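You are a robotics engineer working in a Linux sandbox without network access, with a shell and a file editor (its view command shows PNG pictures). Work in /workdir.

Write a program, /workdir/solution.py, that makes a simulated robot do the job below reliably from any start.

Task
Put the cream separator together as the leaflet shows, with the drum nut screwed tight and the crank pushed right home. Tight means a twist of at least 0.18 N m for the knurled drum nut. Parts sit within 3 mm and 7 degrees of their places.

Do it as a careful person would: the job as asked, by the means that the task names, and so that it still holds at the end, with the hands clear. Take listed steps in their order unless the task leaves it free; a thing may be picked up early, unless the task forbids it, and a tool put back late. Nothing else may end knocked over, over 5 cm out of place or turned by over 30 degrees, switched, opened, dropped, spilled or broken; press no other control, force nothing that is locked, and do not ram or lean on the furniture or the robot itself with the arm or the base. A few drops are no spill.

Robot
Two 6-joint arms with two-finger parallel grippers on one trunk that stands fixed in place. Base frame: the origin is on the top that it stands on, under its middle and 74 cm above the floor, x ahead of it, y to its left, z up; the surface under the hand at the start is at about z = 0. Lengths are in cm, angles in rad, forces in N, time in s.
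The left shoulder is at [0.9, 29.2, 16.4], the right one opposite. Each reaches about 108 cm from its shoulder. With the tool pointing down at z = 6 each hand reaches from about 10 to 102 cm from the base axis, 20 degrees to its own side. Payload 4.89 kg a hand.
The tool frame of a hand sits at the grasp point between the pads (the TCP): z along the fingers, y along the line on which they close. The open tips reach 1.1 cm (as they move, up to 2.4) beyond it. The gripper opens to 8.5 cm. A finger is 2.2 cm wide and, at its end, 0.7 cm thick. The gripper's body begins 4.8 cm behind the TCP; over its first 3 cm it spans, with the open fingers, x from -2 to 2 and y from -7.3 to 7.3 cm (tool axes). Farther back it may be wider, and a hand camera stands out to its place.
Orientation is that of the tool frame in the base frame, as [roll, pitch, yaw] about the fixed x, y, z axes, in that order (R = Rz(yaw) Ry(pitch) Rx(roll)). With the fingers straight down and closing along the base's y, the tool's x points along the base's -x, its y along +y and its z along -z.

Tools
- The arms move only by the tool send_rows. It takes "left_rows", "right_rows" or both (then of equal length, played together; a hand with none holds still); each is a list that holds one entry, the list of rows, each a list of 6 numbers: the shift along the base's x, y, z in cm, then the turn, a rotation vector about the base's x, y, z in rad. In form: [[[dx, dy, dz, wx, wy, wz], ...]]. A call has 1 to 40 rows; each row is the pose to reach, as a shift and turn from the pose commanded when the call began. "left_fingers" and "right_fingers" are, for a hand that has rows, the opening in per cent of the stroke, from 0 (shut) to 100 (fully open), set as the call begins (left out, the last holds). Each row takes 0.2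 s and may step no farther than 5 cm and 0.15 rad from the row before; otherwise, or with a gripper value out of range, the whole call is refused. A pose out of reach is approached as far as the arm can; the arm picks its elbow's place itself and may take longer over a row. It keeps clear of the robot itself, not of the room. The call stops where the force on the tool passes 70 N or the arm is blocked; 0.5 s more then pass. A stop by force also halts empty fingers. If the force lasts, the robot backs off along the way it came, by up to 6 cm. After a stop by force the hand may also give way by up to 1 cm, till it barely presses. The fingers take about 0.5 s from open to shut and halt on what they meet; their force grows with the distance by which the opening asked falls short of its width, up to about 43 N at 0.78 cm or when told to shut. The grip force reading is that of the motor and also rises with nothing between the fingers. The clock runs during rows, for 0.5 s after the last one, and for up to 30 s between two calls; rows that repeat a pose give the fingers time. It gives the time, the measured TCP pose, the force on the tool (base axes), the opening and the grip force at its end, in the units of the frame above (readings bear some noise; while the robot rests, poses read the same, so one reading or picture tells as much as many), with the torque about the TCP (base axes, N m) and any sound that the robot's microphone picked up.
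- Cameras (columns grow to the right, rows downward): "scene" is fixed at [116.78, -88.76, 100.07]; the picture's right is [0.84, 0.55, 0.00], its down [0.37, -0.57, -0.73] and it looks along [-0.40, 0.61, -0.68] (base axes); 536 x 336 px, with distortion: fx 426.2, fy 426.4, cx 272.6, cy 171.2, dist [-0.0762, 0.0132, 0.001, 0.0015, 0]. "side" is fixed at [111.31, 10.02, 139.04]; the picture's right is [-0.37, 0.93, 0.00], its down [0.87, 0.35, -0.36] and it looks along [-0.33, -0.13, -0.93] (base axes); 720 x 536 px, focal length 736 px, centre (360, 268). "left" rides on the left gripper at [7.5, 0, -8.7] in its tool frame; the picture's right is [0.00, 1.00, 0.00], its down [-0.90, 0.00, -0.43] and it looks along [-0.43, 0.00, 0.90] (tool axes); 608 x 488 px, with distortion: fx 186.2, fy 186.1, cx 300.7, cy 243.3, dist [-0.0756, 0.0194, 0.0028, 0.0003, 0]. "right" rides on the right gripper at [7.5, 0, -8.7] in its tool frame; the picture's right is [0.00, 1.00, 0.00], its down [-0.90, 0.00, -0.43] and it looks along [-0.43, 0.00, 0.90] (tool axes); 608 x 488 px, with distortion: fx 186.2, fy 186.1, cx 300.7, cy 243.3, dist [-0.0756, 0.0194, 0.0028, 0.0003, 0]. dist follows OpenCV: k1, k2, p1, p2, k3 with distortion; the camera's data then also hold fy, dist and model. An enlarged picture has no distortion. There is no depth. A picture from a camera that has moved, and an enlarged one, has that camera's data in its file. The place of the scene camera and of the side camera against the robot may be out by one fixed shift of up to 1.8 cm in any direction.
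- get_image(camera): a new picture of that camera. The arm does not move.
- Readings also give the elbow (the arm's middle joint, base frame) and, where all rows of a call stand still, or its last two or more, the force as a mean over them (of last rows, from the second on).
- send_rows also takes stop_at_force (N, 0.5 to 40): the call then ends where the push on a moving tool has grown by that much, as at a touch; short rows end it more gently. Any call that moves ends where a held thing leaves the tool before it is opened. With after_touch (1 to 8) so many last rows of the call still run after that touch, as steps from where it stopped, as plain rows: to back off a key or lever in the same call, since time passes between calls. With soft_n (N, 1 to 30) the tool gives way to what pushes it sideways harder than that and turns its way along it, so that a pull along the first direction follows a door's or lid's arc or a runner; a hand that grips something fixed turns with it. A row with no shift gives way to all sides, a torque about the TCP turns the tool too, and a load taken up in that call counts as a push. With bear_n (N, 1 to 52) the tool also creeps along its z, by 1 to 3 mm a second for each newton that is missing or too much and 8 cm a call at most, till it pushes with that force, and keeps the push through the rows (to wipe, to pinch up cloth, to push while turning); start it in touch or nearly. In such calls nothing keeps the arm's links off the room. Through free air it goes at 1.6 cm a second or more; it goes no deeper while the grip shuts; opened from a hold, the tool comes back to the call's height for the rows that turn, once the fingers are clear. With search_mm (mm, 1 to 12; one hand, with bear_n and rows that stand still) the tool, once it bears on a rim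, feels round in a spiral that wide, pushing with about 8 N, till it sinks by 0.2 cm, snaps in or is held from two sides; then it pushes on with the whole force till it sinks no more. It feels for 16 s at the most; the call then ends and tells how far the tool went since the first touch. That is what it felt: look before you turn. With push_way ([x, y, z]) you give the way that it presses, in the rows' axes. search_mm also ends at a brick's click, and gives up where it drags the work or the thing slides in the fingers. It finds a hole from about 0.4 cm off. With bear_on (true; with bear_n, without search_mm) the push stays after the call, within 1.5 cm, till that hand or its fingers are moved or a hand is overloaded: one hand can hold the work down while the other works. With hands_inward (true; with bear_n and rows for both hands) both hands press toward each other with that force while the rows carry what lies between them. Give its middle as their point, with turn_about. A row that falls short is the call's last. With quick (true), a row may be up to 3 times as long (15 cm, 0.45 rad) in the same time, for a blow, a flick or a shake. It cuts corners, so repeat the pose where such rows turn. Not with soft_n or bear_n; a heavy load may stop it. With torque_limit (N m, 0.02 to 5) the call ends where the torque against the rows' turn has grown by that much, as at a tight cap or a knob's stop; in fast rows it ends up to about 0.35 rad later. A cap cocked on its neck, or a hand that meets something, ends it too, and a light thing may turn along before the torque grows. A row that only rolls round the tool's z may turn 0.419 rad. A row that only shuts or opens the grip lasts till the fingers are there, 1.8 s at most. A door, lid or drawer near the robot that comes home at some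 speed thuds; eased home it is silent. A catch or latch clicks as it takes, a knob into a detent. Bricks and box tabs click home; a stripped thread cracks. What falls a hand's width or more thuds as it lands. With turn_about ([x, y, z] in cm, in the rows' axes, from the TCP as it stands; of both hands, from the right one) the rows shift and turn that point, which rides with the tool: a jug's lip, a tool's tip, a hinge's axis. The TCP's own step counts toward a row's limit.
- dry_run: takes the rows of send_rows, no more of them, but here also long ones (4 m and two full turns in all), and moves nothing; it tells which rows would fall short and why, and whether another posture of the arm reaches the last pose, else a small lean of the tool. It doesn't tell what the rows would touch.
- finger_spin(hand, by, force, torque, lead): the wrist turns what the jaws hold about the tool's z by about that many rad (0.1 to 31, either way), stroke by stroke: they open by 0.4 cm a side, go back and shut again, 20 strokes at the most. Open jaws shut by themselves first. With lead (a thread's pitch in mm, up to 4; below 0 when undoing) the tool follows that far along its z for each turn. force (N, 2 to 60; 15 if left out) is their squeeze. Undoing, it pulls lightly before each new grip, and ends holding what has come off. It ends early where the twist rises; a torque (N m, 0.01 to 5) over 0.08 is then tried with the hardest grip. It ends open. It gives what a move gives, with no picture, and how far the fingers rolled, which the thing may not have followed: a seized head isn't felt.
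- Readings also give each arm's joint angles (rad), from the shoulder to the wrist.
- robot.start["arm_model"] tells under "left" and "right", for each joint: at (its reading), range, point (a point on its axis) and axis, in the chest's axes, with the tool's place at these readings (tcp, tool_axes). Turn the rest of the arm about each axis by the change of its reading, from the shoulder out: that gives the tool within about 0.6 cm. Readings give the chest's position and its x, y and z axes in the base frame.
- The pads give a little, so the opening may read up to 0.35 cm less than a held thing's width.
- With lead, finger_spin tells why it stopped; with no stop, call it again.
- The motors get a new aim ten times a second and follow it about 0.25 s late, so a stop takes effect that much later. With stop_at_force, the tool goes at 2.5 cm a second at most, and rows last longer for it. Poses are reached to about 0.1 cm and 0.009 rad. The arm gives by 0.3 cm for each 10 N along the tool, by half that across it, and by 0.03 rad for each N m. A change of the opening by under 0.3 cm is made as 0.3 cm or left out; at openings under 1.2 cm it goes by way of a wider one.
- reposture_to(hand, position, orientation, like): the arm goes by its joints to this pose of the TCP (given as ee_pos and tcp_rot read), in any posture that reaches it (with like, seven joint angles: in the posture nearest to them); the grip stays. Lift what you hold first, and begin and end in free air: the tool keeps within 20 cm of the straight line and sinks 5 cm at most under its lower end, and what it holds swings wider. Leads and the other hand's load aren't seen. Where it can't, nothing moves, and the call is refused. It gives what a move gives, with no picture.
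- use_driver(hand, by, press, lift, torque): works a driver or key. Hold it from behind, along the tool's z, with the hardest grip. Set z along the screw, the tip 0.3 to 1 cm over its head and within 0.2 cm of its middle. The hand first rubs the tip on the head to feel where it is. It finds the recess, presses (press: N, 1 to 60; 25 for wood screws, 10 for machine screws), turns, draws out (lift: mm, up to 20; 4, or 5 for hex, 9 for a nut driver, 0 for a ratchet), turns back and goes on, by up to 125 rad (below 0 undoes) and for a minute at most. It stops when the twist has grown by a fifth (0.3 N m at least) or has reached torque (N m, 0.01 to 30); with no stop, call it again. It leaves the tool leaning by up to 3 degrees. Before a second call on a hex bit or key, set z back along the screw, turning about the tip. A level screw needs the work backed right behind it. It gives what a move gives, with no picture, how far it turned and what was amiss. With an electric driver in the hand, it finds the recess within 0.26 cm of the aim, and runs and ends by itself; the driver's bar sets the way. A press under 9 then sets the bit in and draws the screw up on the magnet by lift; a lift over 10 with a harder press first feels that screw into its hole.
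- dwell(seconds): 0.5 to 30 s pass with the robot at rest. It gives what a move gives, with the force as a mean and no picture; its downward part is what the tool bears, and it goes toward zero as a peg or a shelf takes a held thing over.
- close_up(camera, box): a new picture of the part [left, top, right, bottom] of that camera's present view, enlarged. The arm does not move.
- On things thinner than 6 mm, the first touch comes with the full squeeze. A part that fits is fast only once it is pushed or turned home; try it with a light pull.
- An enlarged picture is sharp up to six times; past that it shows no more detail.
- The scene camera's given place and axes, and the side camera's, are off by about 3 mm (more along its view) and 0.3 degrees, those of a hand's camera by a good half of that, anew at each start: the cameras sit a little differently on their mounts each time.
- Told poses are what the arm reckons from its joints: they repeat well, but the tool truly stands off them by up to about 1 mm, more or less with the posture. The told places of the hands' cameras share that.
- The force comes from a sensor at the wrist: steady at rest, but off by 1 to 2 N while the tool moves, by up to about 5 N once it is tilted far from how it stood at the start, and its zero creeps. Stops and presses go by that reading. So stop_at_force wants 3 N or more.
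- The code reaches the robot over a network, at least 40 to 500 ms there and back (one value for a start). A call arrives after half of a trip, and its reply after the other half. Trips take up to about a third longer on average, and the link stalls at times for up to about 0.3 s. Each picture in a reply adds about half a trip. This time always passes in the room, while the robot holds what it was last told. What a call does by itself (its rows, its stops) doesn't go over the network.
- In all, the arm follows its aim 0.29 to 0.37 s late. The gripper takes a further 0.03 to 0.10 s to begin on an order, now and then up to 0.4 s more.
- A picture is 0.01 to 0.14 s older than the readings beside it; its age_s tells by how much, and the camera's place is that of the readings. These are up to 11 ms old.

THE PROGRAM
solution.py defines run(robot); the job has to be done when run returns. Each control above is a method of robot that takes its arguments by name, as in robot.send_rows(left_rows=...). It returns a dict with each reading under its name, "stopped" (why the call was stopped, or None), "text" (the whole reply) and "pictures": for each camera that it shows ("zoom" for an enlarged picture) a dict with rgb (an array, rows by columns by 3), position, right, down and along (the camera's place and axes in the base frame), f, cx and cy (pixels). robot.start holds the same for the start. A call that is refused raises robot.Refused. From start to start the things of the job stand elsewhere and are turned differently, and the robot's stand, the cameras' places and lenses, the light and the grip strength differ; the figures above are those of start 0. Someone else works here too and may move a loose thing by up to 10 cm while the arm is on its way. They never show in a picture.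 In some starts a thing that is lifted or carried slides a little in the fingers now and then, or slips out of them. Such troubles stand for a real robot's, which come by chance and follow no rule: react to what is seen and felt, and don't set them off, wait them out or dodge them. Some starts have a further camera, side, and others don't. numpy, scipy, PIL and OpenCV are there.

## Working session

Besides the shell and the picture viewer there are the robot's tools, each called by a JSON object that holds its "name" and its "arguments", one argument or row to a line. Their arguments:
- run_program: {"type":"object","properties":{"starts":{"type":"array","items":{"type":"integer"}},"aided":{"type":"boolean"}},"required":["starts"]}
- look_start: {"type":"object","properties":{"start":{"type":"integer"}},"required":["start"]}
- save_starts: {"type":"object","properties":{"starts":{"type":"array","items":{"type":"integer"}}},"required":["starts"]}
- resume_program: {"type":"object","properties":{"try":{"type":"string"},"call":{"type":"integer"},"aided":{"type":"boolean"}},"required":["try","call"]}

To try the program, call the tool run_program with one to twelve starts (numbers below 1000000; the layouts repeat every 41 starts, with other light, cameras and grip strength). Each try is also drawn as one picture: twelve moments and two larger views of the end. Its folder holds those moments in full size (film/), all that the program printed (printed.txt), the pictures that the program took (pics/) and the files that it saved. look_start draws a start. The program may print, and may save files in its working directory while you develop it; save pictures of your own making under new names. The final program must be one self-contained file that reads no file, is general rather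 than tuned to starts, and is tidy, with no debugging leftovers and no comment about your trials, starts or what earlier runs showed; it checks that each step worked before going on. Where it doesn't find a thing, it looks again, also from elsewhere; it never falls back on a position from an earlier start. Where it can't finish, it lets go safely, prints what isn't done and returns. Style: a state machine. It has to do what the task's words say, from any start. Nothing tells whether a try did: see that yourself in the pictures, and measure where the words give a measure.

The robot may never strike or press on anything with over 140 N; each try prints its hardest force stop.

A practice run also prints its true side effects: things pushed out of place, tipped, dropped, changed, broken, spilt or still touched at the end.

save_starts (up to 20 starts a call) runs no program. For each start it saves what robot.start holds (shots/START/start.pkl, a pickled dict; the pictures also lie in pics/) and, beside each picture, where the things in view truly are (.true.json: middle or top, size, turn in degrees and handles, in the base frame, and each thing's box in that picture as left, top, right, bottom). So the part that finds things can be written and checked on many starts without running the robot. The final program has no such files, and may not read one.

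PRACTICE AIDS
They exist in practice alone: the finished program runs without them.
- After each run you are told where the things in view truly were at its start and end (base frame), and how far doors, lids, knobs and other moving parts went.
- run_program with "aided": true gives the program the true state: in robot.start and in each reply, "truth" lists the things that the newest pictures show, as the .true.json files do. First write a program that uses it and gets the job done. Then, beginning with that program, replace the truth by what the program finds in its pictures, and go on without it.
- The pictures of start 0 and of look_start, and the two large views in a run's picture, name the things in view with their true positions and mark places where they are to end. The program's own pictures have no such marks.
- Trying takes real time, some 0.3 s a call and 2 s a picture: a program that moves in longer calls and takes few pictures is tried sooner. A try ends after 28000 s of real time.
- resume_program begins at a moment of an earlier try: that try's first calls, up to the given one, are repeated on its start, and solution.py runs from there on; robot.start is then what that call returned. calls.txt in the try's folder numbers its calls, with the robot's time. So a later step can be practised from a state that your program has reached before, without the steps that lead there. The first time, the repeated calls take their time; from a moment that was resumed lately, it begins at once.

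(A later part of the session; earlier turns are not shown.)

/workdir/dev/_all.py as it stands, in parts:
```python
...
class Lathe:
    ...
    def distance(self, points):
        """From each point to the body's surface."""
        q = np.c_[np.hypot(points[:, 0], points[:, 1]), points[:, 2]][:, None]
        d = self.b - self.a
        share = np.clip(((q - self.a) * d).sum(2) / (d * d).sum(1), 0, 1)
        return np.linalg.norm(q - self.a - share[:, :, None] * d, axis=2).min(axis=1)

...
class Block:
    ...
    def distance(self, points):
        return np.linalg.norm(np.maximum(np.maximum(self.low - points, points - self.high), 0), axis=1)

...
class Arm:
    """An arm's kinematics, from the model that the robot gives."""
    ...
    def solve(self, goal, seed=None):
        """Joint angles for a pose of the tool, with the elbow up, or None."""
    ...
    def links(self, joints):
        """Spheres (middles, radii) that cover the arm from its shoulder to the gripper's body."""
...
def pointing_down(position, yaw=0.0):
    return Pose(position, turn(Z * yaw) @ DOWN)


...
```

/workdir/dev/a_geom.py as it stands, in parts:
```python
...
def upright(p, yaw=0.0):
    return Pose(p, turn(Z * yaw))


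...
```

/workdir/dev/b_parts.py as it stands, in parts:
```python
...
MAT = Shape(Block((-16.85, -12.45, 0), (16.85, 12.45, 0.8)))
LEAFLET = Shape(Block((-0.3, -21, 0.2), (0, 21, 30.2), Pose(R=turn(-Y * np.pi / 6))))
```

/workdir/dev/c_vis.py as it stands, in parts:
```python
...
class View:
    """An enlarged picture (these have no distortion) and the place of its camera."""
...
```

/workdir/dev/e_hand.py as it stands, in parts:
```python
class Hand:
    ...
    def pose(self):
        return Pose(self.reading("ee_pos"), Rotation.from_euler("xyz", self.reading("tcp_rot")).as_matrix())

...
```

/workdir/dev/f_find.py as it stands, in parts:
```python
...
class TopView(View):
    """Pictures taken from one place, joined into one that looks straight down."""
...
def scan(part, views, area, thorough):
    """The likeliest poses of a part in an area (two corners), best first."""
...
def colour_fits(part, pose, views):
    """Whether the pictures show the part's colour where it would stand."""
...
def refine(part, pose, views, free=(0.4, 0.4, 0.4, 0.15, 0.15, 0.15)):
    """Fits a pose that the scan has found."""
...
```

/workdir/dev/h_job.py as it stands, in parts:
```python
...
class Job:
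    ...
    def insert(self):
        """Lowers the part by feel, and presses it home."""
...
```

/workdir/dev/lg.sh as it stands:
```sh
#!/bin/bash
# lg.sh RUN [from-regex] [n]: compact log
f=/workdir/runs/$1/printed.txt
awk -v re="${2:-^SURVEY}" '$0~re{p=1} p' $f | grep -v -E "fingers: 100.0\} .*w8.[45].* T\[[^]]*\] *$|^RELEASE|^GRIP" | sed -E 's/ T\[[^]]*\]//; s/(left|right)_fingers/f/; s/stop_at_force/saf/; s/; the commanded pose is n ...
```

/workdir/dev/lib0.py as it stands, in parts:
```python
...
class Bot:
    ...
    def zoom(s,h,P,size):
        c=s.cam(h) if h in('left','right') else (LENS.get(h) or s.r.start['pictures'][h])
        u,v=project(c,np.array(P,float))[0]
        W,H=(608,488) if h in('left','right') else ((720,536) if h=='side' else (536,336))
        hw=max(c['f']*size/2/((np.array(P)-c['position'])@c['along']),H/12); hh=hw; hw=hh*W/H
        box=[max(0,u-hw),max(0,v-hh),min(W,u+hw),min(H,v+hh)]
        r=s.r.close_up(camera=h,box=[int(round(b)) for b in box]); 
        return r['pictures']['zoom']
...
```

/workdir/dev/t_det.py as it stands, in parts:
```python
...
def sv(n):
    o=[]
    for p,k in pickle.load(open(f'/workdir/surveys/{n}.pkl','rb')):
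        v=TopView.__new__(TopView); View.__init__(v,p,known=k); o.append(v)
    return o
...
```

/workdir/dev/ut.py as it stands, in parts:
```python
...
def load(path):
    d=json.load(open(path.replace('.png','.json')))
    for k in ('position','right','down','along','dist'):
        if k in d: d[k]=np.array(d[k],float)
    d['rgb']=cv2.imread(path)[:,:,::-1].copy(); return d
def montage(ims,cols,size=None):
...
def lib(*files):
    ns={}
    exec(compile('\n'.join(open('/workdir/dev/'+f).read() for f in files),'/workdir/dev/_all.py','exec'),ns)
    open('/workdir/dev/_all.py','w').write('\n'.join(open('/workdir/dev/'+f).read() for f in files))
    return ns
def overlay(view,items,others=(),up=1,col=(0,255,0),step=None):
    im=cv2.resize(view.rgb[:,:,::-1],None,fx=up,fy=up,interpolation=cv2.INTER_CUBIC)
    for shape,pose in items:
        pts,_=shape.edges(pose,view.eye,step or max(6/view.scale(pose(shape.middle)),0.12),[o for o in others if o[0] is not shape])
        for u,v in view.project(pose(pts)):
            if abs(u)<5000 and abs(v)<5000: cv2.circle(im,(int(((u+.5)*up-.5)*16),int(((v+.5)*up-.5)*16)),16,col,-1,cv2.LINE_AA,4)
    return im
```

```bash
cd /workdir/dev; cat t_det2.py t_plan.py ut.py ed.py; ls ../surveys | head -50 | tr '\n' ' '; ls ../runs | tr '\n' ' '; ls ../shots | head -50 | tr '\n' ' '
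```

```text
from t_det import *
from multiprocessing import Pool
def job(n):
    A,C,B,D=sv(n); T=truth(n); t0=time.time(); out=[]
    FR=((False,.25),(True,.2))
    th=find([leaflet],[([B,D],((20,-15),(48,25)))],(),FR)
    th+=find([tray],[([A,B],((25,-50),(55,-10)))],th,FR)+find([mat],[([C,D],((35,15),(70,55)))],th,FR)
    th+=find([stand],[([B,D],((30,-20),(75,35)))],th)
    want=[p for p in PARTS for _ in range(p.count)]
    th+=find(want,[([A,B],((16,-60),(82,3))),([C,D],((16,-3),(82,58)))],th)
    for t in th:
        if t.part in want: want.remove(t.part)
        colour_fits(t.part,t.pose,[A,B] if t.pose.p[1]<0 else [C,D]); t.col=colour_fits.last
    bad=['%s err %.1f s %.2f'%(t.part.name,err(t,T),t.support) for t in th if err(t,T)>.7]
    print(n,'%.0fs'%(time.time()-t0),'missing',[p.name for p in want],'bad',bad,flush=True)
    im=[overlay(v,[(t.shape,t.pose) for t in th],step=.3) for v in (A,C,B,D)]
    cv2.imwrite(f'/workdir/surveys/{n}.jpg',montage(im,2))
    pickle.dump([(t.part.name,t.pose.p,t.pose.R,t.support) for t in th],open(f'/workdir/surveys/{n}_found.pkl','wb'))
    return [(t.part.name,t.support,*t.col,np.degrees(t.pose.tilt),*t.pose.p) for t in th]
if __name__=='__main__':
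    ns=[int(a) for a in sys.argv[1:]] or sorted(int(os.path.basename(f)[:-4]) for f in glob.glob('/workdir/surveys/*.pkl') if 'found' not in f)
    R=sum(Pool(2).map(job,ns,1),[])
    np.set_printoptions(suppress=True,linewidth=200)
    for p in FIXTURES+[stand]+PARTS:
        a=np.array([r[1:] for r in R if r[0]==p.name]); print('%-14s'%p.name,len(a),np.round(a.min(0),2),np.round(a.max(0),2))
# offline planning test on surveyed layouts
import os; os.environ['OMP_NUM_THREADS']='1'; os.environ['OPENBLAS_NUM_THREADS']='1'
import sys; sys.path.insert(0,'/workdir/dev')
from ut import *
globals().update(G:=lib('a_geom.py','b_parts.py','b_table.py','c_vis.py','f_find.py','d_arm.py','e_hand.py','g_plan.py','h_job.py'))
import pickle,time
from multiprocessing import Pool
class Fake:
    class Refused(Exception): pass
    def __init__(s,n): s.start=pickle.load(open(f'/workdir/shots/{n%41}/start.pkl','rb'))
def put(h,P,j=None):
    j=h.arm.solve(P,j); L=h.link.last=dict(h.link.last)
    L[h.side+'_ee_pos']=P.p; L[h.side+'_tcp_rot']=Rotation.from_matrix(P.R).as_euler('xyz'); L[h.side+'_joint angles']=np.insert(j,2,0)
def make(n,f=None):
    J=Job(Fake(n)); PB={p.name:p for p in PARTS+FIXTURES+[stand]}
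    th=[Thing(PB[nm],Pose(p,R),s) for nm,p,R,s in pickle.load(open(f or f'/workdir/surveys/{n}_found.pkl','rb'))]
    J.fixtures=[t for t in th if t.part in FIXTURES]; J.machine=[t for t in th if t.part is stand][0]; J.loose=[t for t in th if t.part in PARTS]
    for t in J.fixtures+[J.machine]: t.pose.p[2]=0
    if not f: J.fixtures+=[Thing(pedestal,t.pose) for t in J.fixtures if t.part is tray]
    J.bench=np.vstack([t.pose(t.shape.hull)[:,:2] for t in th if t.part is not leaflet])
    for h in J.hands: put(h,J.parking(h))
    sp=J.space()
    for t in J.loose:
        lv=min((0,.8,1.7),key=lambda z:abs(z-t.pose.p[2]))
        if t.pose.tilt<.07: t.pose=Pose([*t.pose.p[:2],lv],swing(t.pose.axis,Z)@t.pose.R)
        else: t.pose=t.pose.shifted(-Z*sp.headroom(t.points))
    def travel(goal,opening=None,joints=None):
        legs=plan_route(J.space(),goal,opening or 0.,joints)
        if legs is None: J.log.append('NOROUTE'); 
        put(J.hand,goal,joints); return True
    J.travel=travel; J.log=[]
    return J
def job(n):
    J=make(n); out=[]; T0=time.time()
    for s in STEPS[:int(os.environ.get('K',0))]:
        J.machine.shape=J.machine.shape.joined(s.part.shape,s.seat); J.loose.remove([t for t in J.loose if t.part is s.part][0]); J.done+=1
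    while J.done<len(STEPS):
        t0=time.time(); J.log=[]; st=J.choose(); name=J.step.part.name[:7]
        if st is State.APPROACH:
            h,p,t=J.hand,J.plan,J.target; J.stand_off(p,t,3.5); J.loose.remove(t)
            h.held,h.hold=t,p.hold; put(h,p.tool.shifted(Z*2.5),p.joints); h.link.last[h.side+'_gripper_width']=p.grip.width
            st=J.carry(); q=J.plan
            s='%s:%s%.1f/%.0f'%(name,h.side[0],p.cost,np.degrees(lean_of(p.tool)))+('>%.0f'%np.degrees(lean_of(q.tool)) if st is State.AIM else '>DOWN')
            if st is State.SET_DOWN:
                sp=J.space(); t.pose=h.load; q=J.best_set_down()
                if q:
                    J.travel(q.tool.shifted(Z*2),joints=q.joints); t.pose=q.tool@h.hold; s+='%.0f/t%.0f@%d,%d'%(np.degrees(lean_of(q.tool)),np.degrees(t.pose.tilt),*t.middle[:2])
                    if t.part.period==0: t.pose=Pose([*t.pose.p[:2],J.space().floor(t.pose.p[None])[0]],swing(t.pose.axis,Z)@t.pose.R)
                    else: t.pose=t.pose.shifted(-Z*.15)
                    J.loose.append(t); J.tries+=1
                    if J.tries<4: h.held=None; out.append(s+''.join(J.log)); continue
            h.held=None
        else: s=name+':NONE'
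        if time.time()-t0>3: s+='(%.0fs)'%(time.time()-t0)
        if J.log or 'NONE' in s or 'DOWN' in s or '(' in s or (name!='seal' and (p.cost>1.5 or lean_of(p.tool)>.5)) or J.tries: out.append(s+''.join(J.log))
        J.machine.shape=J.machine.shape.joined(J.step.part.shape,J.step.seat); J.done+=1; J.tries=0
    print(n,'%.0fs'%(time.time()-T0),' '.join(out),flush=True)
if __name__=='__main__':
    ns=[int(a) for a in sys.argv[1:]] or [0,3,7,12,13,20,21,25,28,31,34,38]
    Pool(2).map(job,ns,1)
import json,glob,cv2,numpy as np,sys,os
def load(path):
    d=json.load(open(path.replace('.png','.json')))
    for k in ('position','right','down','along','dist'):
        if k in d: d[k]=np.array(d[k],float)
    d['rgb']=cv2.imread(path)[:,:,::-1].copy(); return d
def montage(ims,cols,size=None):
    if size: ims=[cv2.resize(i,size,interpolation=cv2.INTER_AREA) for i in ims]
    H=max(i.shape[0] for i in ims); W=max(i.shape[1] for i in ims)
    rows=(len(ims)+cols-1)//cols
    o=np.zeros((rows*H,cols*W,3),np.uint8)
    for k,i in enumerate(ims):
        if i.ndim==2: i=cv2.cvtColor(i,cv2.COLOR_GRAY2BGR)
        o[k//cols*H:k//cols*H+i.shape[0],k%cols*W:k%cols*W+i.shape[1]]=i
    return o
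if __name__=='__main__':
    out=sys.argv[1]; cols=int(sys.argv[2]); sc=float(sys.argv[3]); ims=[]
    for f in sys.argv[4:]:
        i=cv2.imread(f); i=cv2.resize(i,None,fx=sc,fy=sc,interpolation=cv2.INTER_AREA if sc<1 else cv2.INTER_CUBIC)
        cv2.putText(i,os.path.basename(f)[:-4],(3,14),0,0.45,(0,255,255),1); ims.append(i)
    cv2.imwrite(out,montage(ims,cols))
def ray(p,u,v):
    d=p['along']+p['right']*(u-p['cx'])/p['f']+p['down']*(v-p['cy'])/p['f']; return d/np.linalg.norm(d)
def tri(*a):
    A=np.zeros((3,3)); b=np.zeros(3)
    for p,u,v in a:
        d=ray(p,u,v); M=np.eye(3)-np.outer(d,d); A+=M; b+=M@p['position']
    return np.linalg.solve(A,b)
def onz(p,u,v,z):
    d=ray(p,u,v); return p['position']+d*(z-p['position'][2])/d[2]
def lib(*files):
    ns={}
    exec(compile('\n'.join(open('/workdir/dev/'+f).read() for f in files),'/workdir/dev/_all.py','exec'),ns)
    open('/workdir/dev/_all.py','w').write('\n'.join(open('/workdir/dev/'+f).read() for f in files))
    return ns
def overlay(view,items,others=(),up=1,col=(0,255,0),step=None):
    im=cv2.resize(view.rgb[:,:,::-1],None,fx=up,fy=up,interpolation=cv2.INTER_CUBIC)
    for shape,pose in items:
        pts,_=shape.edges(pose,view.eye,step or max(6/view.scale(pose(shape.middle)),0.12),[o for o in others if o[0] is not shape])
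        for u,v in view.project(pose(pts)):
            if abs(u)<5000 and abs(v)<5000: cv2.circle(im,(int(((u+.5)*up-.5)*16),int(((v+.5)*up-.5)*16)),16,col,-1,cv2.LINE_AA,4)
    return im
def sub(f,a,b,n=1):
    s=open('/workdir/dev/'+f).read(); assert s.count(a)>=1,(f,a); assert n==0 or s.count(a)==n,(f,a,s.count(a)); open('/workdir/dev/'+f,'w').write(s.replace(a,b))
def between(f,a,b,new):
    s=open('/workdir/dev/'+f).read(); i=s.index(a); j=s.index(b,i+1); open('/workdir/dev/'+f,'w').write(s[:i]+new+s[j:])
0.jpg 0.pkl 0_found.pkl 12.jpg 12.pkl 12_found.pkl 13.jpg 13.pkl 13_found.pkl 20.jpg 20.pkl 20_found.pkl 21.jpg 21.pkl 21_found.pkl 25.jpg 25.pkl 25_found.pkl 28.jpg 28.pkl 28_found.pkl 3.jpg 3.pkl 31.jpg 31.pkl 31_found.pkl 34.jpg 34.pkl 34_found.pkl 38.jpg 38.pkl 38_found.pkl 3_found.pkl 7.jpg 7.pkl 7_found.pkl 003_start0 004_start0 005_start0 006_start0 007_start0 008_start0 009_start0 009_start13 009_start23 010_start0 011_start13 012_start0 013_start0 014_start0 015_start0 016_start0 017_start0 018_start0 019_start0 020_start0 021_start0 022_start0 022_start20 023_start12 023_start13 023_start21 023_start25 023_start28 023_start3 023_start31 023_start34 023_start38 023_start7 024_start0 025_start0 026_start0 026_start3 027_start0 028_start0 028_start12 0 1 10 11 12 13 14 15 16 17 18 19 2 20 21 22 23 24 25 26 27 28 29 3 30 31 32 33 34 35 36 37 38 39 4 5 6 7 8 9 
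```

```bash
cd /workdir/dev; python3 - <<'E'
import pickle,numpy as np
for n in (0,3,7,12,13,20,21,25,28,31,34,38):
    f=pickle.load(open(f'/workdir/surveys/{n}_found.pkl','rb'))
    print(n,[(a,np.round(p[:2],1).tolist(),round(np.degrees(np.arctan2(R[1,0],R[0,0]))),round(s,2)) for a,p,R,s in f if a in('leaflet','stand','tray','mat')])
E
ls ../shots/12/pics ../shots/0/pics; python3 ut.py ../pics/m.png 3 1.2 ../shots/{0,12,31,20,38,3}/pics/*scene.png
```

```text
0 [('leaflet', [32.6, 4.5], -1, 0.65), ('tray', [39.6, -30.1], 0, 0.48), ('mat', [52.8, 33.8], 2, 0.48), ('stand', [50.6, 10.4], -87, 0.4)]
3 [('leaflet', [27.2, -0.1], -2, 0.66), ('tray', [35.9, -29.7], 2, 0.48), ('mat', [46.9, 34.7], 0, 0.49), ('stand', [50.4, 8.9], 25, 0.35)]
7 [('leaflet', [37.8, 14.6], 0, 0.55), ('tray', [44.4, -25.0], 0, 0.49), ('mat', [57.0, 39.3], 0, 0.49), ('stand', [55.3, 8.8], 95, 0.41)]
12 [('leaflet', [27.1, 5.6], -3, 0.75), ('tray', [34.5, -25.2], 0, 0.49), ('mat', [46.9, 39.4], 0, 0.43), ('stand', [44.8, 7.5], 89, 0.41)]
13 [('leaflet', [27.9, 15.7], -2, 0.62), ('tray', [34.3, -25.3], 0, 0.47), ('mat', [50.7, 39.7], 0, 0.41), ('stand', [43.8, 9.9], 89, 0.49)]
20 [('leaflet', [37.0, 5.4], 2, 0.62), ('tray', [44.3, -25.1], 0, 0.44), ('mat', [60.3, 39.3], 0, 0.46), ('stand', [54.7, 4.4], 90, 0.43)]
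21 [('leaflet', [37.2, -5.5], -2, 0.77), ('tray', [44.7, -39.1], 0, 0.47), ('mat', [58.9, 25.1], 1, 0.43), ('stand', [54.3, -5.8], 92, 0.44)]
25 [('leaflet', [27.8, 3.1], 1, 0.62), ('tray', [34.5, -25.0], 0, 0.51), ('mat', [47.0, 39.4], 0, 0.44), ('stand', [47.6, 7.4], 103, 0.41)]
28 [('leaflet', [26.7, 0.2], -3, 0.64), ('tray', [34.5, -30.2], 0, 0.51), ('mat', [50.9, 34.6], 0, 0.43), ('stand', [42.7, 7.0], -25, 0.52)]
31 [('leaflet', [36.8, 13.0], -1, 0.76), ('tray', [44.5, -20.4], 0, 0.38), ('mat', [60.4, 44.9], 0, 0.45), ('stand', [60.2, 14.9], 0, 0.39)]
34 [('leaflet', [36.8, 6.4], 2, 0.8), ('tray', [44.2, -25.3], 0, 0.52), ('mat', [56.9, 39.5], 0, 0.55), ('stand', [56.6, 11.6], -113, 0.45)]
38 [('leaflet', [37.8, 2.0], 0, 0.62), ('tray', [44.4, -30.2], 0, 0.51), ('mat', [56.8, 34.7], 0, 0.47), ('stand', [56.0, 3.5], 90, 0.52)]
../shots/0/pics:
000_left.json
000_left.png
000_left.true.json
000_right.json
000_right.png
000_right.true.json
000_scene.json
000_scene.png
000_scene.true.json
000_side.json
000_side.png
000_side.true.json

../shots/12/pics:
000_left.json
000_left.png
000_left.true.json
000_right.json
000_right.png
000_right.true.json
000_scene.json
000_scene.png
000_scene.true.json
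000_side.json
000_side.png
000_side.true.json
```

View /workdir/pics/m.png

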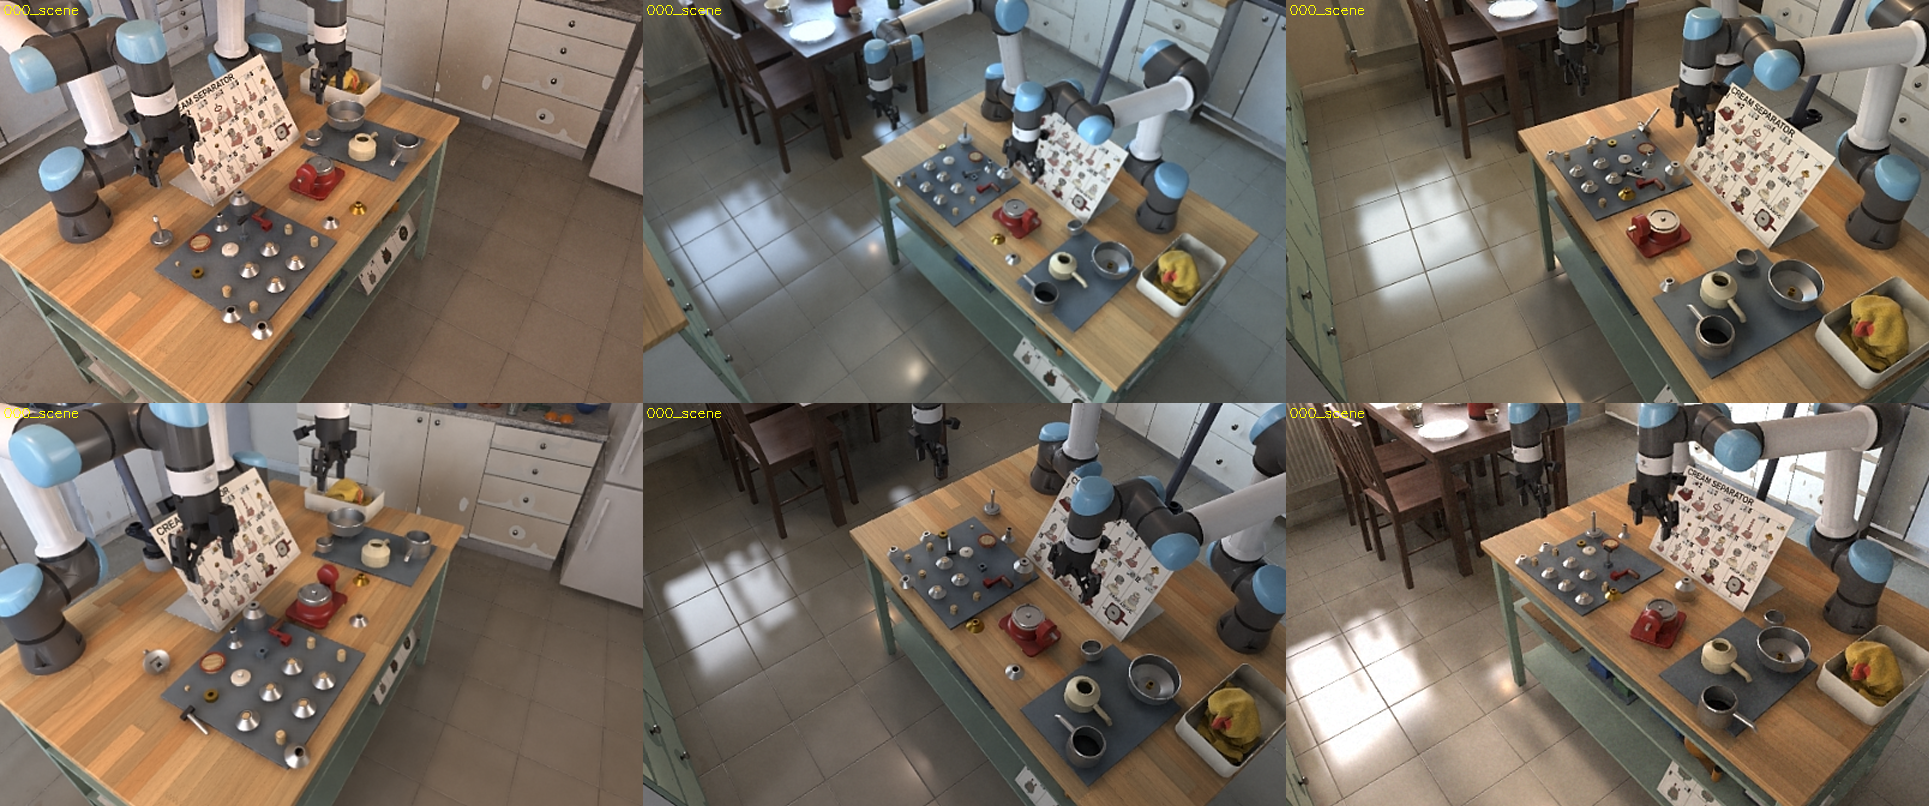

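```bash
cd /workdir/dev; ls ../runs/028_start12/pics | head -24 | tr '\n' ' '; cat ../runs/028_start12/pics/002*json | head -c 900; echo; cat t_det.py; cat e16.py; ./lg.sh 028_start12 "^SURVEY" 12
```

```text
000_left.json 000_left.png 000_right.json 000_right.png 000_scene.json 000_scene.png 000_side.json 000_side.png 004_zoom.json 004_zoom.png 005_zoom.json 005_zoom.png 006_zoom.json 006_zoom.png 007_zoom.json 007_zoom.png 009_zoom.json 009_zoom.png 010_zoom.json 010_zoom.png 011_zoom.json 011_zoom.png 012_zoom.json 012_zoom.png 
import os; os.environ['OMP_NUM_THREADS']='1'; os.environ['OPENBLAS_NUM_THREADS']='1'
import sys; sys.path.insert(0,'/workdir/dev')
from ut import *
globals().update(lib('a_geom.py','b_parts.py','b_table.py','c_vis.py','f_find.py'))
import pickle,time
cv2.setNumThreads(1)
def sv(n):
    o=[]
    for p,k in pickle.load(open(f'/workdir/surveys/{n}.pkl','rb')):
        v=TopView.__new__(TopView); View.__init__(v,p,known=k); o.append(v)
    return o
NAMES={'separator stand':'stand','drum seal':'seal','milk distributor':'distributor','drum hood':'hood','milk float':'float','milk stopper':'stopper','separator crank':'crank'}
def truth(n):
    T={}
    for f in glob.glob(f'/workdir/shots/{n%41}/pics/*.true.json'):
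        for t in json.load(open(f))['things']: T[(t['name'],tuple(t['centre']))]=dict(t,name=NAMES.get(t['name'],t['name']))
    return list(T.values())
def err(th,T):
    c=[t for t in T if t['name']==th.part.name]
    return min([np.linalg.norm(th.middle-t['centre']) for t in c]) if c else -1
if __name__=='__main__':
    n=int(sys.argv[1]); A,C,B,D=sv(n); T=truth(n)
    for part in FIXTURES+[stand]+PARTS:
        t0=time.time(); o=[]; ts=0
        for views,area in (([A,B],((18,-58),(80,3))),([C,D],((18,-3),(80,56)))):
            t1=time.time(); c=scan(part,views,area,False); ts+=time.time()-t1
            for p in c:
                th=refine(part,p,views); o.append((th,colour_fits(part,th.pose,views)))
        o.sort(key=lambda x:-x[0].support)
        print(part.name,'%.1f %.1fs'%(ts,time.time()-t0-ts))
        for th,col in o[:part.count+2]: print('    %.2f'%th.support,np.round(th.middle,1),'tilt %.0f yaw %.0f err %.1f'%(np.degrees(th.pose.tilt),np.degrees(th.pose.yaw),err(th,T)),np.round(col,2))
def run(robot):
    link=Link(robot); R,L=Hand(link,'right'),Hand(link,'left')
    def shots(h,y):
        for x in (33.5,64):
            for dy in (-17.5,17.5):
                h.look([[x+a,y+dy+b,0] for a in (-15.5,15.5) for b in (-18,18)],0)
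    L.move(tool_at([57,32,42]),opening=8.5); R.move(tool_at([57,-32,42]),opening=8.5)
    shots(R,-30); shots(L,30)
    R.move(tool_at([53,-8,42])); shots(R,-12)
    R.move(tool_at([57,-32,42])); L.move(tool_at([53,10,42])); shots(L,14)
SURVEY drum bottom right t=0 c0
 calib right [-0.09,-0.0,0.27] [0.14,-0.02,0.01]
 calib left [0.0,0.07,-0.09] [0.12,0.08,0.04]
 stand [44.93,7.28,0.03] y89 t0.0 0.41; leaflet [29.86,-14.79,0.0] y0 t0.0 0.37; mat [50.59,39.53,0.02] y0 t0.0 0.35; tray [34.48,-25.26,0.09] y0 t0.0 0.48; pedestal [34.48,-25.26,0.09] y0 t
CHOOSE steel spout right t=80 c47
 plan left cost 0.20 lean 1 [62.84,38.5,7.38] j [-0.2,0.4,1.9,2.3,1.6,-1.9] cpu 0.2
APPROACH steel spout left t=115 c48
 fit steel spout s0.51 n496 d[0.07,0.05,0.1] -> [62.93,38.62,1.05] y-87 t0.2  #0
 fit steel spout s0.29 n474 d[0.02,0.06,-0.01] -> [62.93,38.59,0.79] y-87 t0.0  #1
 fit steel spout s0.34 n973 d[-0.03,-0.05,-0.07] -> [62.9,38.57,0.98] y-87 t0.4  #2
 plan left cost 0.21 lean 0 [62.9,38.62,7.42] j [-0.2,0.4,1.9,2.2,1.6,-2.0] cpu 0.5
 c54  {saf: 4.0} -> [62.92,38.57,7.47] w8.51 F[-0.1,-0.3,0.2]  cat: '../runs/028_start12/pics/002*json': No such file or directory
```

```bash
cd /workdir/dev; cat > t_rep.py <<'E'
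# replay the survey of a run from its pictures
import os; os.environ['OMP_NUM_THREADS']='1'; os.environ['OPENBLAS_NUM_THREADS']='1'
import sys; sys.path.insert(0,'/workdir/dev')
from ut import *
globals().update(lib('a_geom.py','b_parts.py','b_table.py','c_vis.py','f_find.py','d_arm.py','e_hand.py','g_plan.py','h_job.py'))
import pickle,time
cv2.setNumThreads(1)
def tops(run,first=0,n=4):
    fs=sorted(glob.glob(f'/workdir/runs/{run}/pics/*zoom.png'))[first:first+4*n]
    V=[View(load(f)) for f in fs]
    return [TopView(V[4*i:4*i+4]) for i in range(n)]
E
python3 - <<'E'
from t_rep import *
A,B,C,D=tops('028_start12')
for v in (A,B,C,D): print(np.round(v.eye,1))
for p in scan(leaflet,[B,D],np.array([(20,-20),(48,30)]),False):
    t=refine(leaflet,p,[B,D]); print(np.round(p.p,1),np.round(np.degrees(p.yaw)),colour_fits(leaflet,p,[B,D]),np.round(colour_fits.last,2),np.round(t.pose.p,1),round(t.support,2))
for p in scan(mat,[C,D],np.array([(35,15),(70,55)]),False):
    t=refine(mat,p,[C,D]); print(np.round(p.p,1),np.round(np.degrees(p.yaw)),colour_fits(mat,p,[C,D]),np.round(colour_fits.last,2),np.round(t.pose.p,1),round(t.support,2))
it=[(LEAFLET,upright([27.1,5.6,0],-.05)),(MAT,upright([46.9,39.4,0]))]
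cv2.imwrite('../pics/m.png',montage([cv2.resize(overlay(v,it,step=1),None,fx=.8,fy=.8) for v in (B,D)],2))
E
```

```text
[ 49.6 -32.   50.7]
[45.6 -9.  50.8]
[49.4 32.  50.8]
[45.4  9.  50.7]
[ 29.8 -14.7  -0. ] 0.0 True [0.14 0.14 1.37] [ 29.9 -14.8   0. ] 0.37
[29.8 -8.5 -0. ] 0.0 True [0.05 0.04 1.41] [29.9 -8.5  0. ] 0.34
[29.8 -9.9 -0. ] 0.0 True [0.04 0.03 1.41] [29.9 -9.8  0. ] 0.35
[ 29.8 -18.6  -0. ] 0.0 True [0.15 0.18 1.43] [ 29.9 -18.4  -0. ] 0.33
[29.8 -2.9 -0. ] 0.0 True [0.04 0.03 1.4 ] [29.9 -2.7 -0. ] 0.29
[ 29.8 -17.2  -0. ] 0.0 True [0.16 0.19 1.34] [ 29.9 -17.4  -0. ] 0.33
[ 27.3 -14.4  -0. ] -6.0 True [0.07 0.04 1.4 ] [ 26.9 -15.2   0. ] 0.25
[ 29.8 -12.7  -0. ] -2.0 True [0.1  0.05 1.43] [ 29.9 -12.2  -0. ] 0.34
[30.9  6.9 -0. ] -6.0 True [0.03 0.02 1.37] [31.   6.7 -0. ] 0.25
[ 26.2 -13.8  -0. ] -6.0 True [0.05 0.04 1.46] [ 26.5 -14.8   0. ] 0.2
[47.  39.4  0. ] 0.0 True [-0.07 -0.05  0.62] [46.9 39.4  0. ] 0.42
[50.7 39.4  0. ] 0.0 True [-0.07 -0.05  0.62] [50.6 39.4  0. ] 0.38
[45.6 39.4  0. ] 0.0 True [-0.07 -0.05  0.62] [46.1 39.4  0. ] 0.31
[42.6 39.4  0. ] 0.0 True [-0.06 -0.04  0.61] [42.7 39.4  0. ] 0.3
[56.3 39.4  0. ] 0.0 True [-0.06 -0.03  0.66] [56.4 39.4  0. ] 0.29
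[58.5 39.4  0. ] 0.0 True [-0.03 -0.    0.7 ] [58.6 39.4  0. ] 0.3
[44.  39.4  0. ] 2.0 True [-0.07 -0.05  0.62] [44.  39.4  0. ] 0.26
[52.4 39.4  0. ] -2.0 True [-0.07 -0.05  0.64] [52.3 39.4  0. ] 0.26
[38.4 39.1  0. ] 2.0 True [0.   0.   0.65] [38.5 39.4  0. ] 0.26
[54.  39.4  0. ] -2.0 True [-0.07 -0.04  0.64] [54.2 39.4  0. ] 0.24
```

View /workdir/pics/m.png

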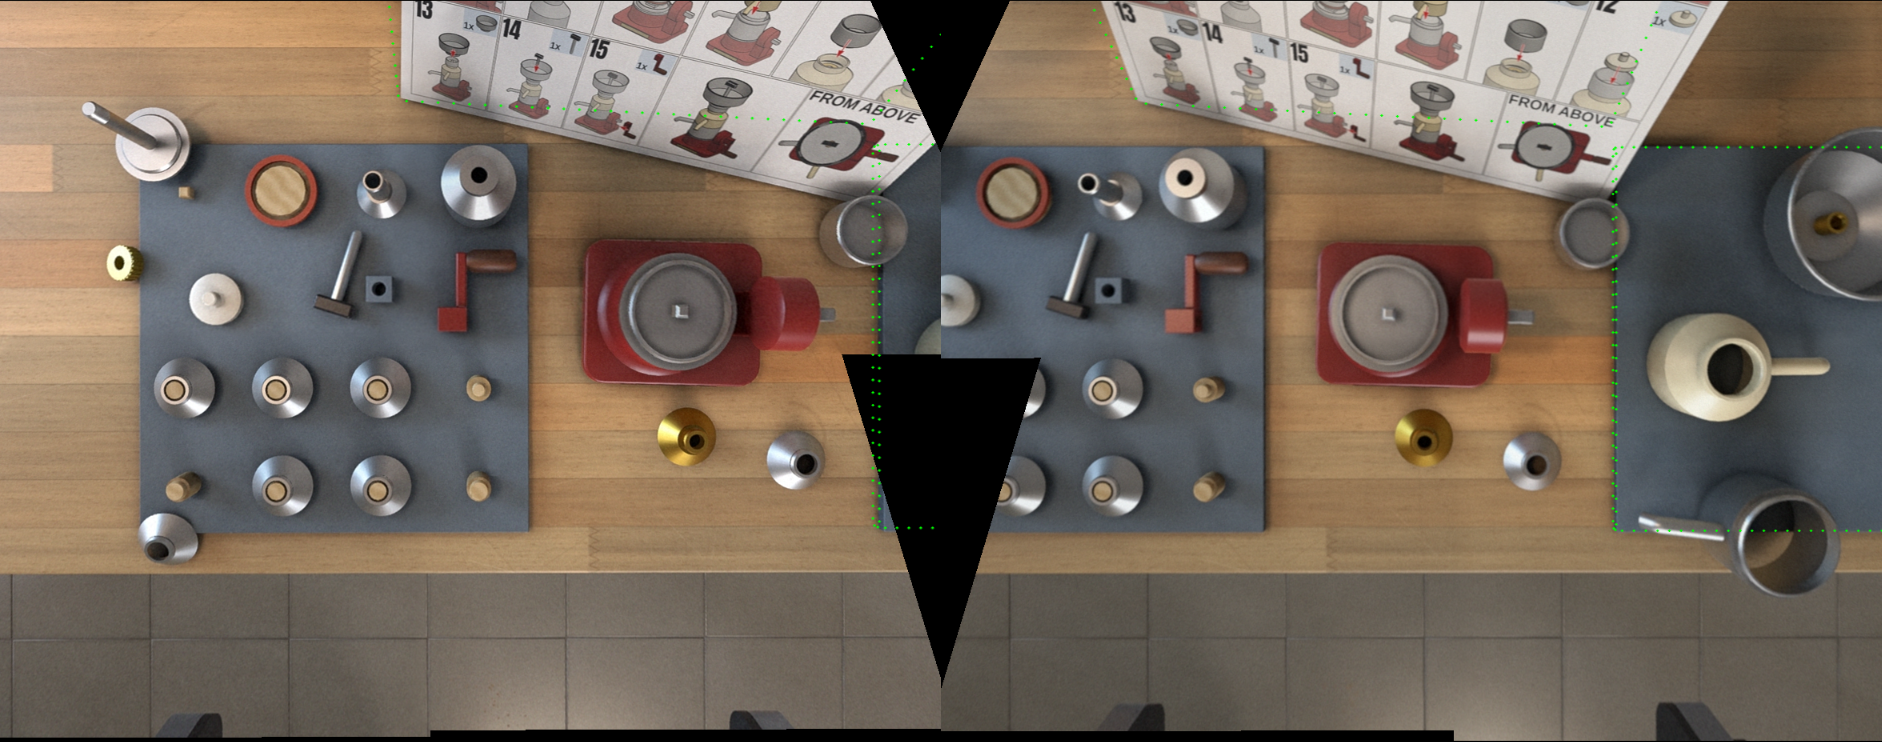

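```bash
cd /workdir/dev
python3 - <<'E'
from t_rep import *
np.set_printoptions(suppress=True,linewidth=200,precision=2)
st=pickle.load(open('/workdir/shots/12/start.pkl','rb'))
for s in ('left','right'):
    m=st['arm_model'][s]; print(s,np.array(m['range']).tolist(),np.array(m['at'])); print(np.array(m['point']).tolist()); print(np.array(m['axis']).round(2).tolist())
A,B,C,D=tops('028_start12')
ps=[refine(leaflet,p,[B,D]) for p in scan(leaflet,[B,D],np.array([(20,-20),(48,30)]),True)]
t=max(ps,key=lambda t:t.support); print(t.pose.p,np.degrees(t.pose.yaw),t.support)
arm=Arm(st,'left')
def clear(arm,j,pose):
    m,r=arm.links(j); d=LEAFLET.distance(pose,m)-r; i=d.argmin(); return round(d[i],2),m[i],r[i]
for nm,P in (('start',arm.tool),('park',pointing_down((42,58,42))),('over',pointing_down((57,32,42))),('mat',pointing_down((62.9,38.6,7.4)))):
    j=arm.solve(P); print(nm,j,clear(arm,j,t.pose),clear(arm,j,upright([27.1,5.6,0],-.05))[0])
for j in ([0.4,1.0,0.9,1.5,1.4,0.3],[0.1,0.7,1.9,2.6,0.8,1.8]): print(j,clear(arm,np.array(j),t.pose))
E
grep -B3 -A3 "leant" ../runs/028_start0/printed.txt | grep plan; grep -o "leaflet \[[^;]*" ../runs/028_start0/printed.txt
```

```text
left [[-2.96706, 2.96706], [-1.65806, 1.95477], [0.0, 0.0], [0.03491, 2.86234], [-1.15192, 4.76475], [-2.96706, 2.96706], [-3.05433, 3.05433]] [0.25 0.08 0.   1.45 1.54 1.57 0.25]
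[[6.0, 42.0, 0.0], [2.59, 28.63, 0.0], [2.59, 28.63, 0.0], [9.31, 40.43, 42.35], [47.27, 30.74, 43.66], [44.12, 18.43, 43.66], [53.82, 15.96, 33.67]]
[[0.0, 0.0, -1.0], [0.25, 0.97, 0.0], [0.0, 0.0, 0.0], [0.25, 0.97, 0.0], [-0.25, -0.97, 0.0], [0.97, -0.25, 0.0], [-0.0, 0.0, 1.0]]
right [[-2.96706, 2.96706], [-1.65806, 1.95477], [0.0, 0.0], [0.03491, 2.86234], [-1.15192, 4.76475], [-2.96706, 2.96706], [-3.05433, 3.05433]] [-0.15  0.22  0.    1.44  1.67  1.57 -0.15]
[[6.0, -42.0, 0.0], [8.01, -28.35, 0.0], [8.01, -28.35, 0.0], [15.43, -42.68, 41.44], [54.03, -48.37, 37.64], [55.88, -35.81, 37.64], [65.78, -37.29, 27.65]]
[[0.0, 0.0, 1.0], [0.15, 0.99, 0.0], [0.0, 0.0, 0.0], [0.15, 0.99, 0.0], [-0.15, -0.99, 0.0], [-0.99, 0.15, -0.0], [0.0, -0.0, -1.0]]
[30.66  5.35  0.01] -13.173561847868772 0.6028502532662766
start [0.25 0.08 1.45 1.54 1.57 0.25] (np.float64(11.37), array([ 4.43, 31.92, 28.16]), np.float64(5.0)) 4.59
park [-0.76 -0.26  1.61  1.34  1.57 -0.76] (np.float64(2.1), array([16.91, 30.61, 16.4 ]), np.float64(6.0)) -2.26
over [-0.07  0.04  1.34  1.38  1.57 -0.07] (np.float64(8.47), array([ 7.09, 31.18, 25.84]), np.float64(5.0)) 1.89
mat [-0.18  0.36  1.89  2.25  1.57 -0.18] (np.float64(4.42), array([11.84, 32.74, 27.46]), np.float64(5.0)) -0.11
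[0.4, 1.0, 0.9, 1.5, 1.4, 0.3] (np.float64(-3.07), array([19.63, 28.38, 27.88]), np.float64(5.0))
[0.1, 0.7, 1.9, 2.6, 0.8, 1.8] (np.float64(1.4), array([15.71, 32.29, 29.04]), np.float64(5.0))
      plan left cost 13.84 lean 30 [70.41, 19.92, 2.82] j [0.0, 0.8, 1.2, 1.6, 1.3, 0.5] cpu 1.4
      plan left cost 6.40 lean 45 [71.08, 20.24, 2.7] j [0.0, 1.0, 0.9, 1.2, 1.2, 0.4] cpu 1.2
leaflet [33.63, 4.48, 0.0] y-4 t0.0 0.65
```

```bash
cd /workdir/dev; python3 - <<'E'
import pickle,numpy as np
np.set_printoptions(suppress=True,linewidth=200,precision=0)
L=np.array([[*pickle.load(open(f'/workdir/shots/{n}/start.pkl','rb'))['left_ee_pos'],*pickle.load(open(f'/workdir/shots/{n}/start.pkl','rb'))['right_ee_pos']] for n in range(40)])
print(L.min(0),L.max(0))
E
python3 ut.py ../pics/m.png 4 0.75 ../shots/{13,12,31,21}/pics/*left.png ../shots/{13,12,31,21}/pics/*right.png
```

```text
[ 37.  -0.  27.  45. -49.  27.] [ 61.  20.  36.  66. -20.  37.]
```

View /workdir/pics/m.png

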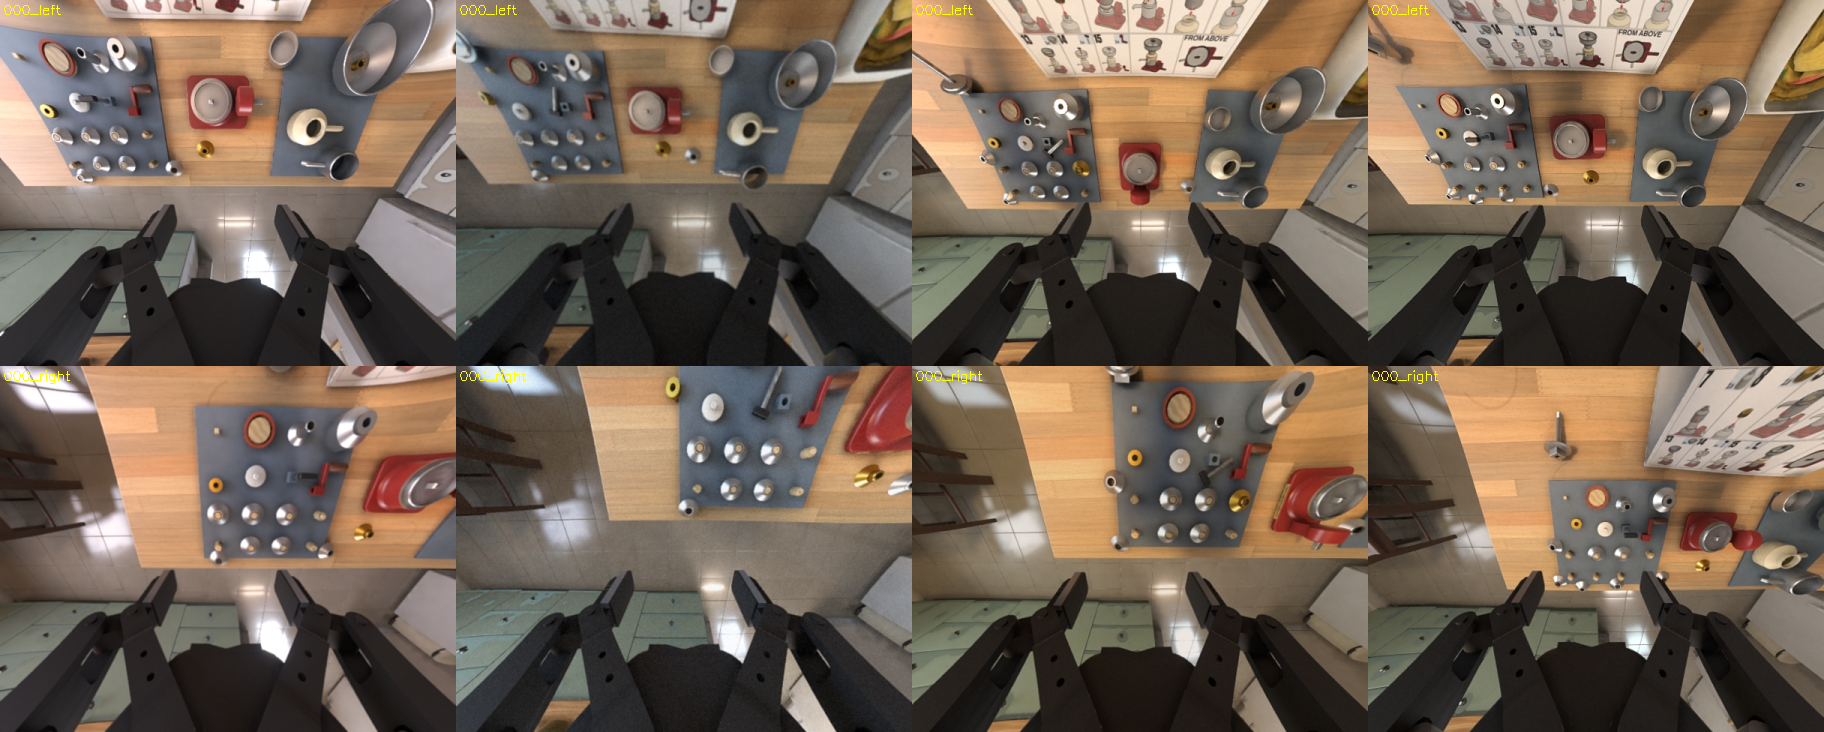

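```bash
cd /workdir/dev; W=200 ./lg.sh 028_start0 "^CHOOSE stopper" 42 | grep -v "fit machine s0.0"; ls ../runs/028_start0/o*stopper*; python3 - <<'E'
from t_det import *
ims=[]
for n in (0,3,13,21,31,38):
    A,C,B,D=sv(n); im=C.rgb[:,:,::-1]; ims.append(cv2.resize(im,None,fx=.6,fy=.6,interpolation=cv2.INTER_AREA))
cv2.imwrite('../pics/m.png',montage(ims,3))
E
```

```text
CHOOSE stopper left t=319 c139
 plan right cost 0.29 lean 1 [47.8,-21.77,9.61] j [0.2,0.1,2.2,2.3,1.6,0.1] cpu 0.2
APPROACH stopper right t=324 c140
 c141  {f: 49.41} -> [47.71,-21.8,14.06] w4.23 F[0.3,-0.4,0.1]  
 fit stopper s0.51 n123 d[0.73,0.0,-0.14] -> [48.69,-21.75,0.71] y91 t7.3 err [0.42,-0.02,-0.17] t0 #37
 fit stopper s0.46 n245 d[0.1,-0.01,-0.04] -> [48.8,-21.77,0.67] y90 t8.0 err [0.48,-0.01,-0.21] t0 #38
 plan right cost 0.36 lean 8 [47.59,-21.87,9.35] j [0.2,0.1,2.3,2.5,1.6,0.2] cpu 0.4
 c145  {f: 49.41} -> [47.38,-21.96,11.37] w4.23 F[0.3,-0.4,0.5]  
 c146  {saf: 4.0} -> [47.53,-21.86,9.34] w4.23 F[0.1,-0.1,0.6]  
 c147  {f: 0.0} -> [47.54,-21.85,9.36] w3.39 F[0.0,-0.2,2.2]  
CARRY stopper right t=342 c148
 plan right cost 0.26 lean 0 [50.59,10.37,28.31] j [0.7,0.4,1.2,1.6,1.6,0.6] cpu 0.2
AIM stopper right t=348 c149
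 fit stopper s0.58 n145 d[0.4,0.09,-0.32] -> [51.03,10.42,22.32] y94 t1.2 err [0.76,0.08,-0.53] t8 #39
 fit machine s0.44 n345 d[-0.17,-0.16,-0.07] -> [50.47,10.19,-0.1] y-86 t0.0  #40
 c152  {saf: 4.0} -> [50.14,10.21,28.23] w3.39 F[-0.2,0.0,0.7] load [50.38,10.14,19.13] y94 t0.2 
 c153  {bear_n: 6.0} -> [50.14,10.21,28.23] w3.39 F[-0.4,-0.4,5.5] load [50.38,10.14,19.13] y94 t0.2 
SHORT stopper 6 -0.33 [0.04,-0.09,19.23]
 c154  {bear_n: 15.0} -> [50.14,10.21,28.23] w3.39 F[-0.9,-1.0,13.3] load [50.38,10.14,19.13] y94 t0.2 
SHORT stopper 15 -0.33 [0.04,-0.09,19.23]
 c155  {bear_n: 25.0} -> [50.25,10.24,28.19] w3.39 F[-0.8,-1.5,23.1] load [50.52,10.19,19.09] y94 t0.0 
SHORT stopper 25 -0.37 [0.0,0.04,19.19]
 c156  {bear_n: 3.0} -> [50.26,10.23,28.19] w3.39 F[0.5,0.1,6.2] load [50.5,10.16,19.09] y94 t0.2 
 c157  {f: 49.41} -> [50.25,10.2,28.06] w4.27 F[0.0,-0.2,0.7] load [50.49,10.13,18.96] y94 t0.2 
CHECK stopper right t=366 c158
 fit stopper s0.10 n130 d[-0.02,-0.01,-0.16] -> [50.45,10.18,18.93] y-86 t1.1 err [-0.4,-0.08,0.18] t124 #41
 fit machine s0.17 n217 d[0.0,0.0,0.0] -> [50.47,10.19,-0.1] y-86 t0.0  #42
 fit machine s0.20 n173 d[0.0,0.0,0.0] -> [50.47,10.19,-0.1] y-86 t0.0  #43
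SITS False
CHOOSE crank right t=366 c159
 plan right cost 15.01 lean 31 [50.87,-15.6,3.6] j [0.2,0.5,1.7,1.7,1.5,0.2] cpu 3.4
APPROACH crank right t=366 c159
 c160  {f: 40.0} -> [53.65,-15.61,8.24] w3.36 F[-1.1,0.3,-0.9]  
 fit crank s0.62 n285 d[-0.08,0.05,-0.33] -> [50.32,-16.76,1.42] y90 t89.8 err [-0.09,0.03,-0.27] t90 #44
 fit crank s0.53 n577 d[0.04,-0.08,0.32] -> [50.37,-16.84,1.74] y90 t90.0 err [-0.04,-0.04,-0.07] t90 #45
 plan right cost 15.00 lean 30 [50.81,-15.64,3.6] j [0.2,0.5,1.7,1.7,1.5,0.2] cpu 3.1
 c164  {f: 40.0} -> [52.26,-15.63,6.08] w3.36 F[-1.1,0.5,-1.3]  
 c165  {saf: 4.0} -> [50.74,-15.62,3.64] w3.36 F[-0.8,0.2,-0.9]  
 c166  {f: 0.0} -> [50.75,-15.62,3.64] w2.42 F[-1.3,0.0,1.0]  
CARRY crank right t=392 c167
 plan right cost 15.00 lean 30 [50.81,-15.64,3.6] j [0.2,0.5,1.7,1.7,1.5,0.2] cpu 0.0
SET_DOWN crank right t=392 c167
../runs/028_start0/o037_approach_stopper.jpg
../runs/028_start0/o038_approach_stopper.jpg
../runs/028_start0/o039_aim_stopper.jpg
../runs/028_start0/o041_check_stopper.jpg
```

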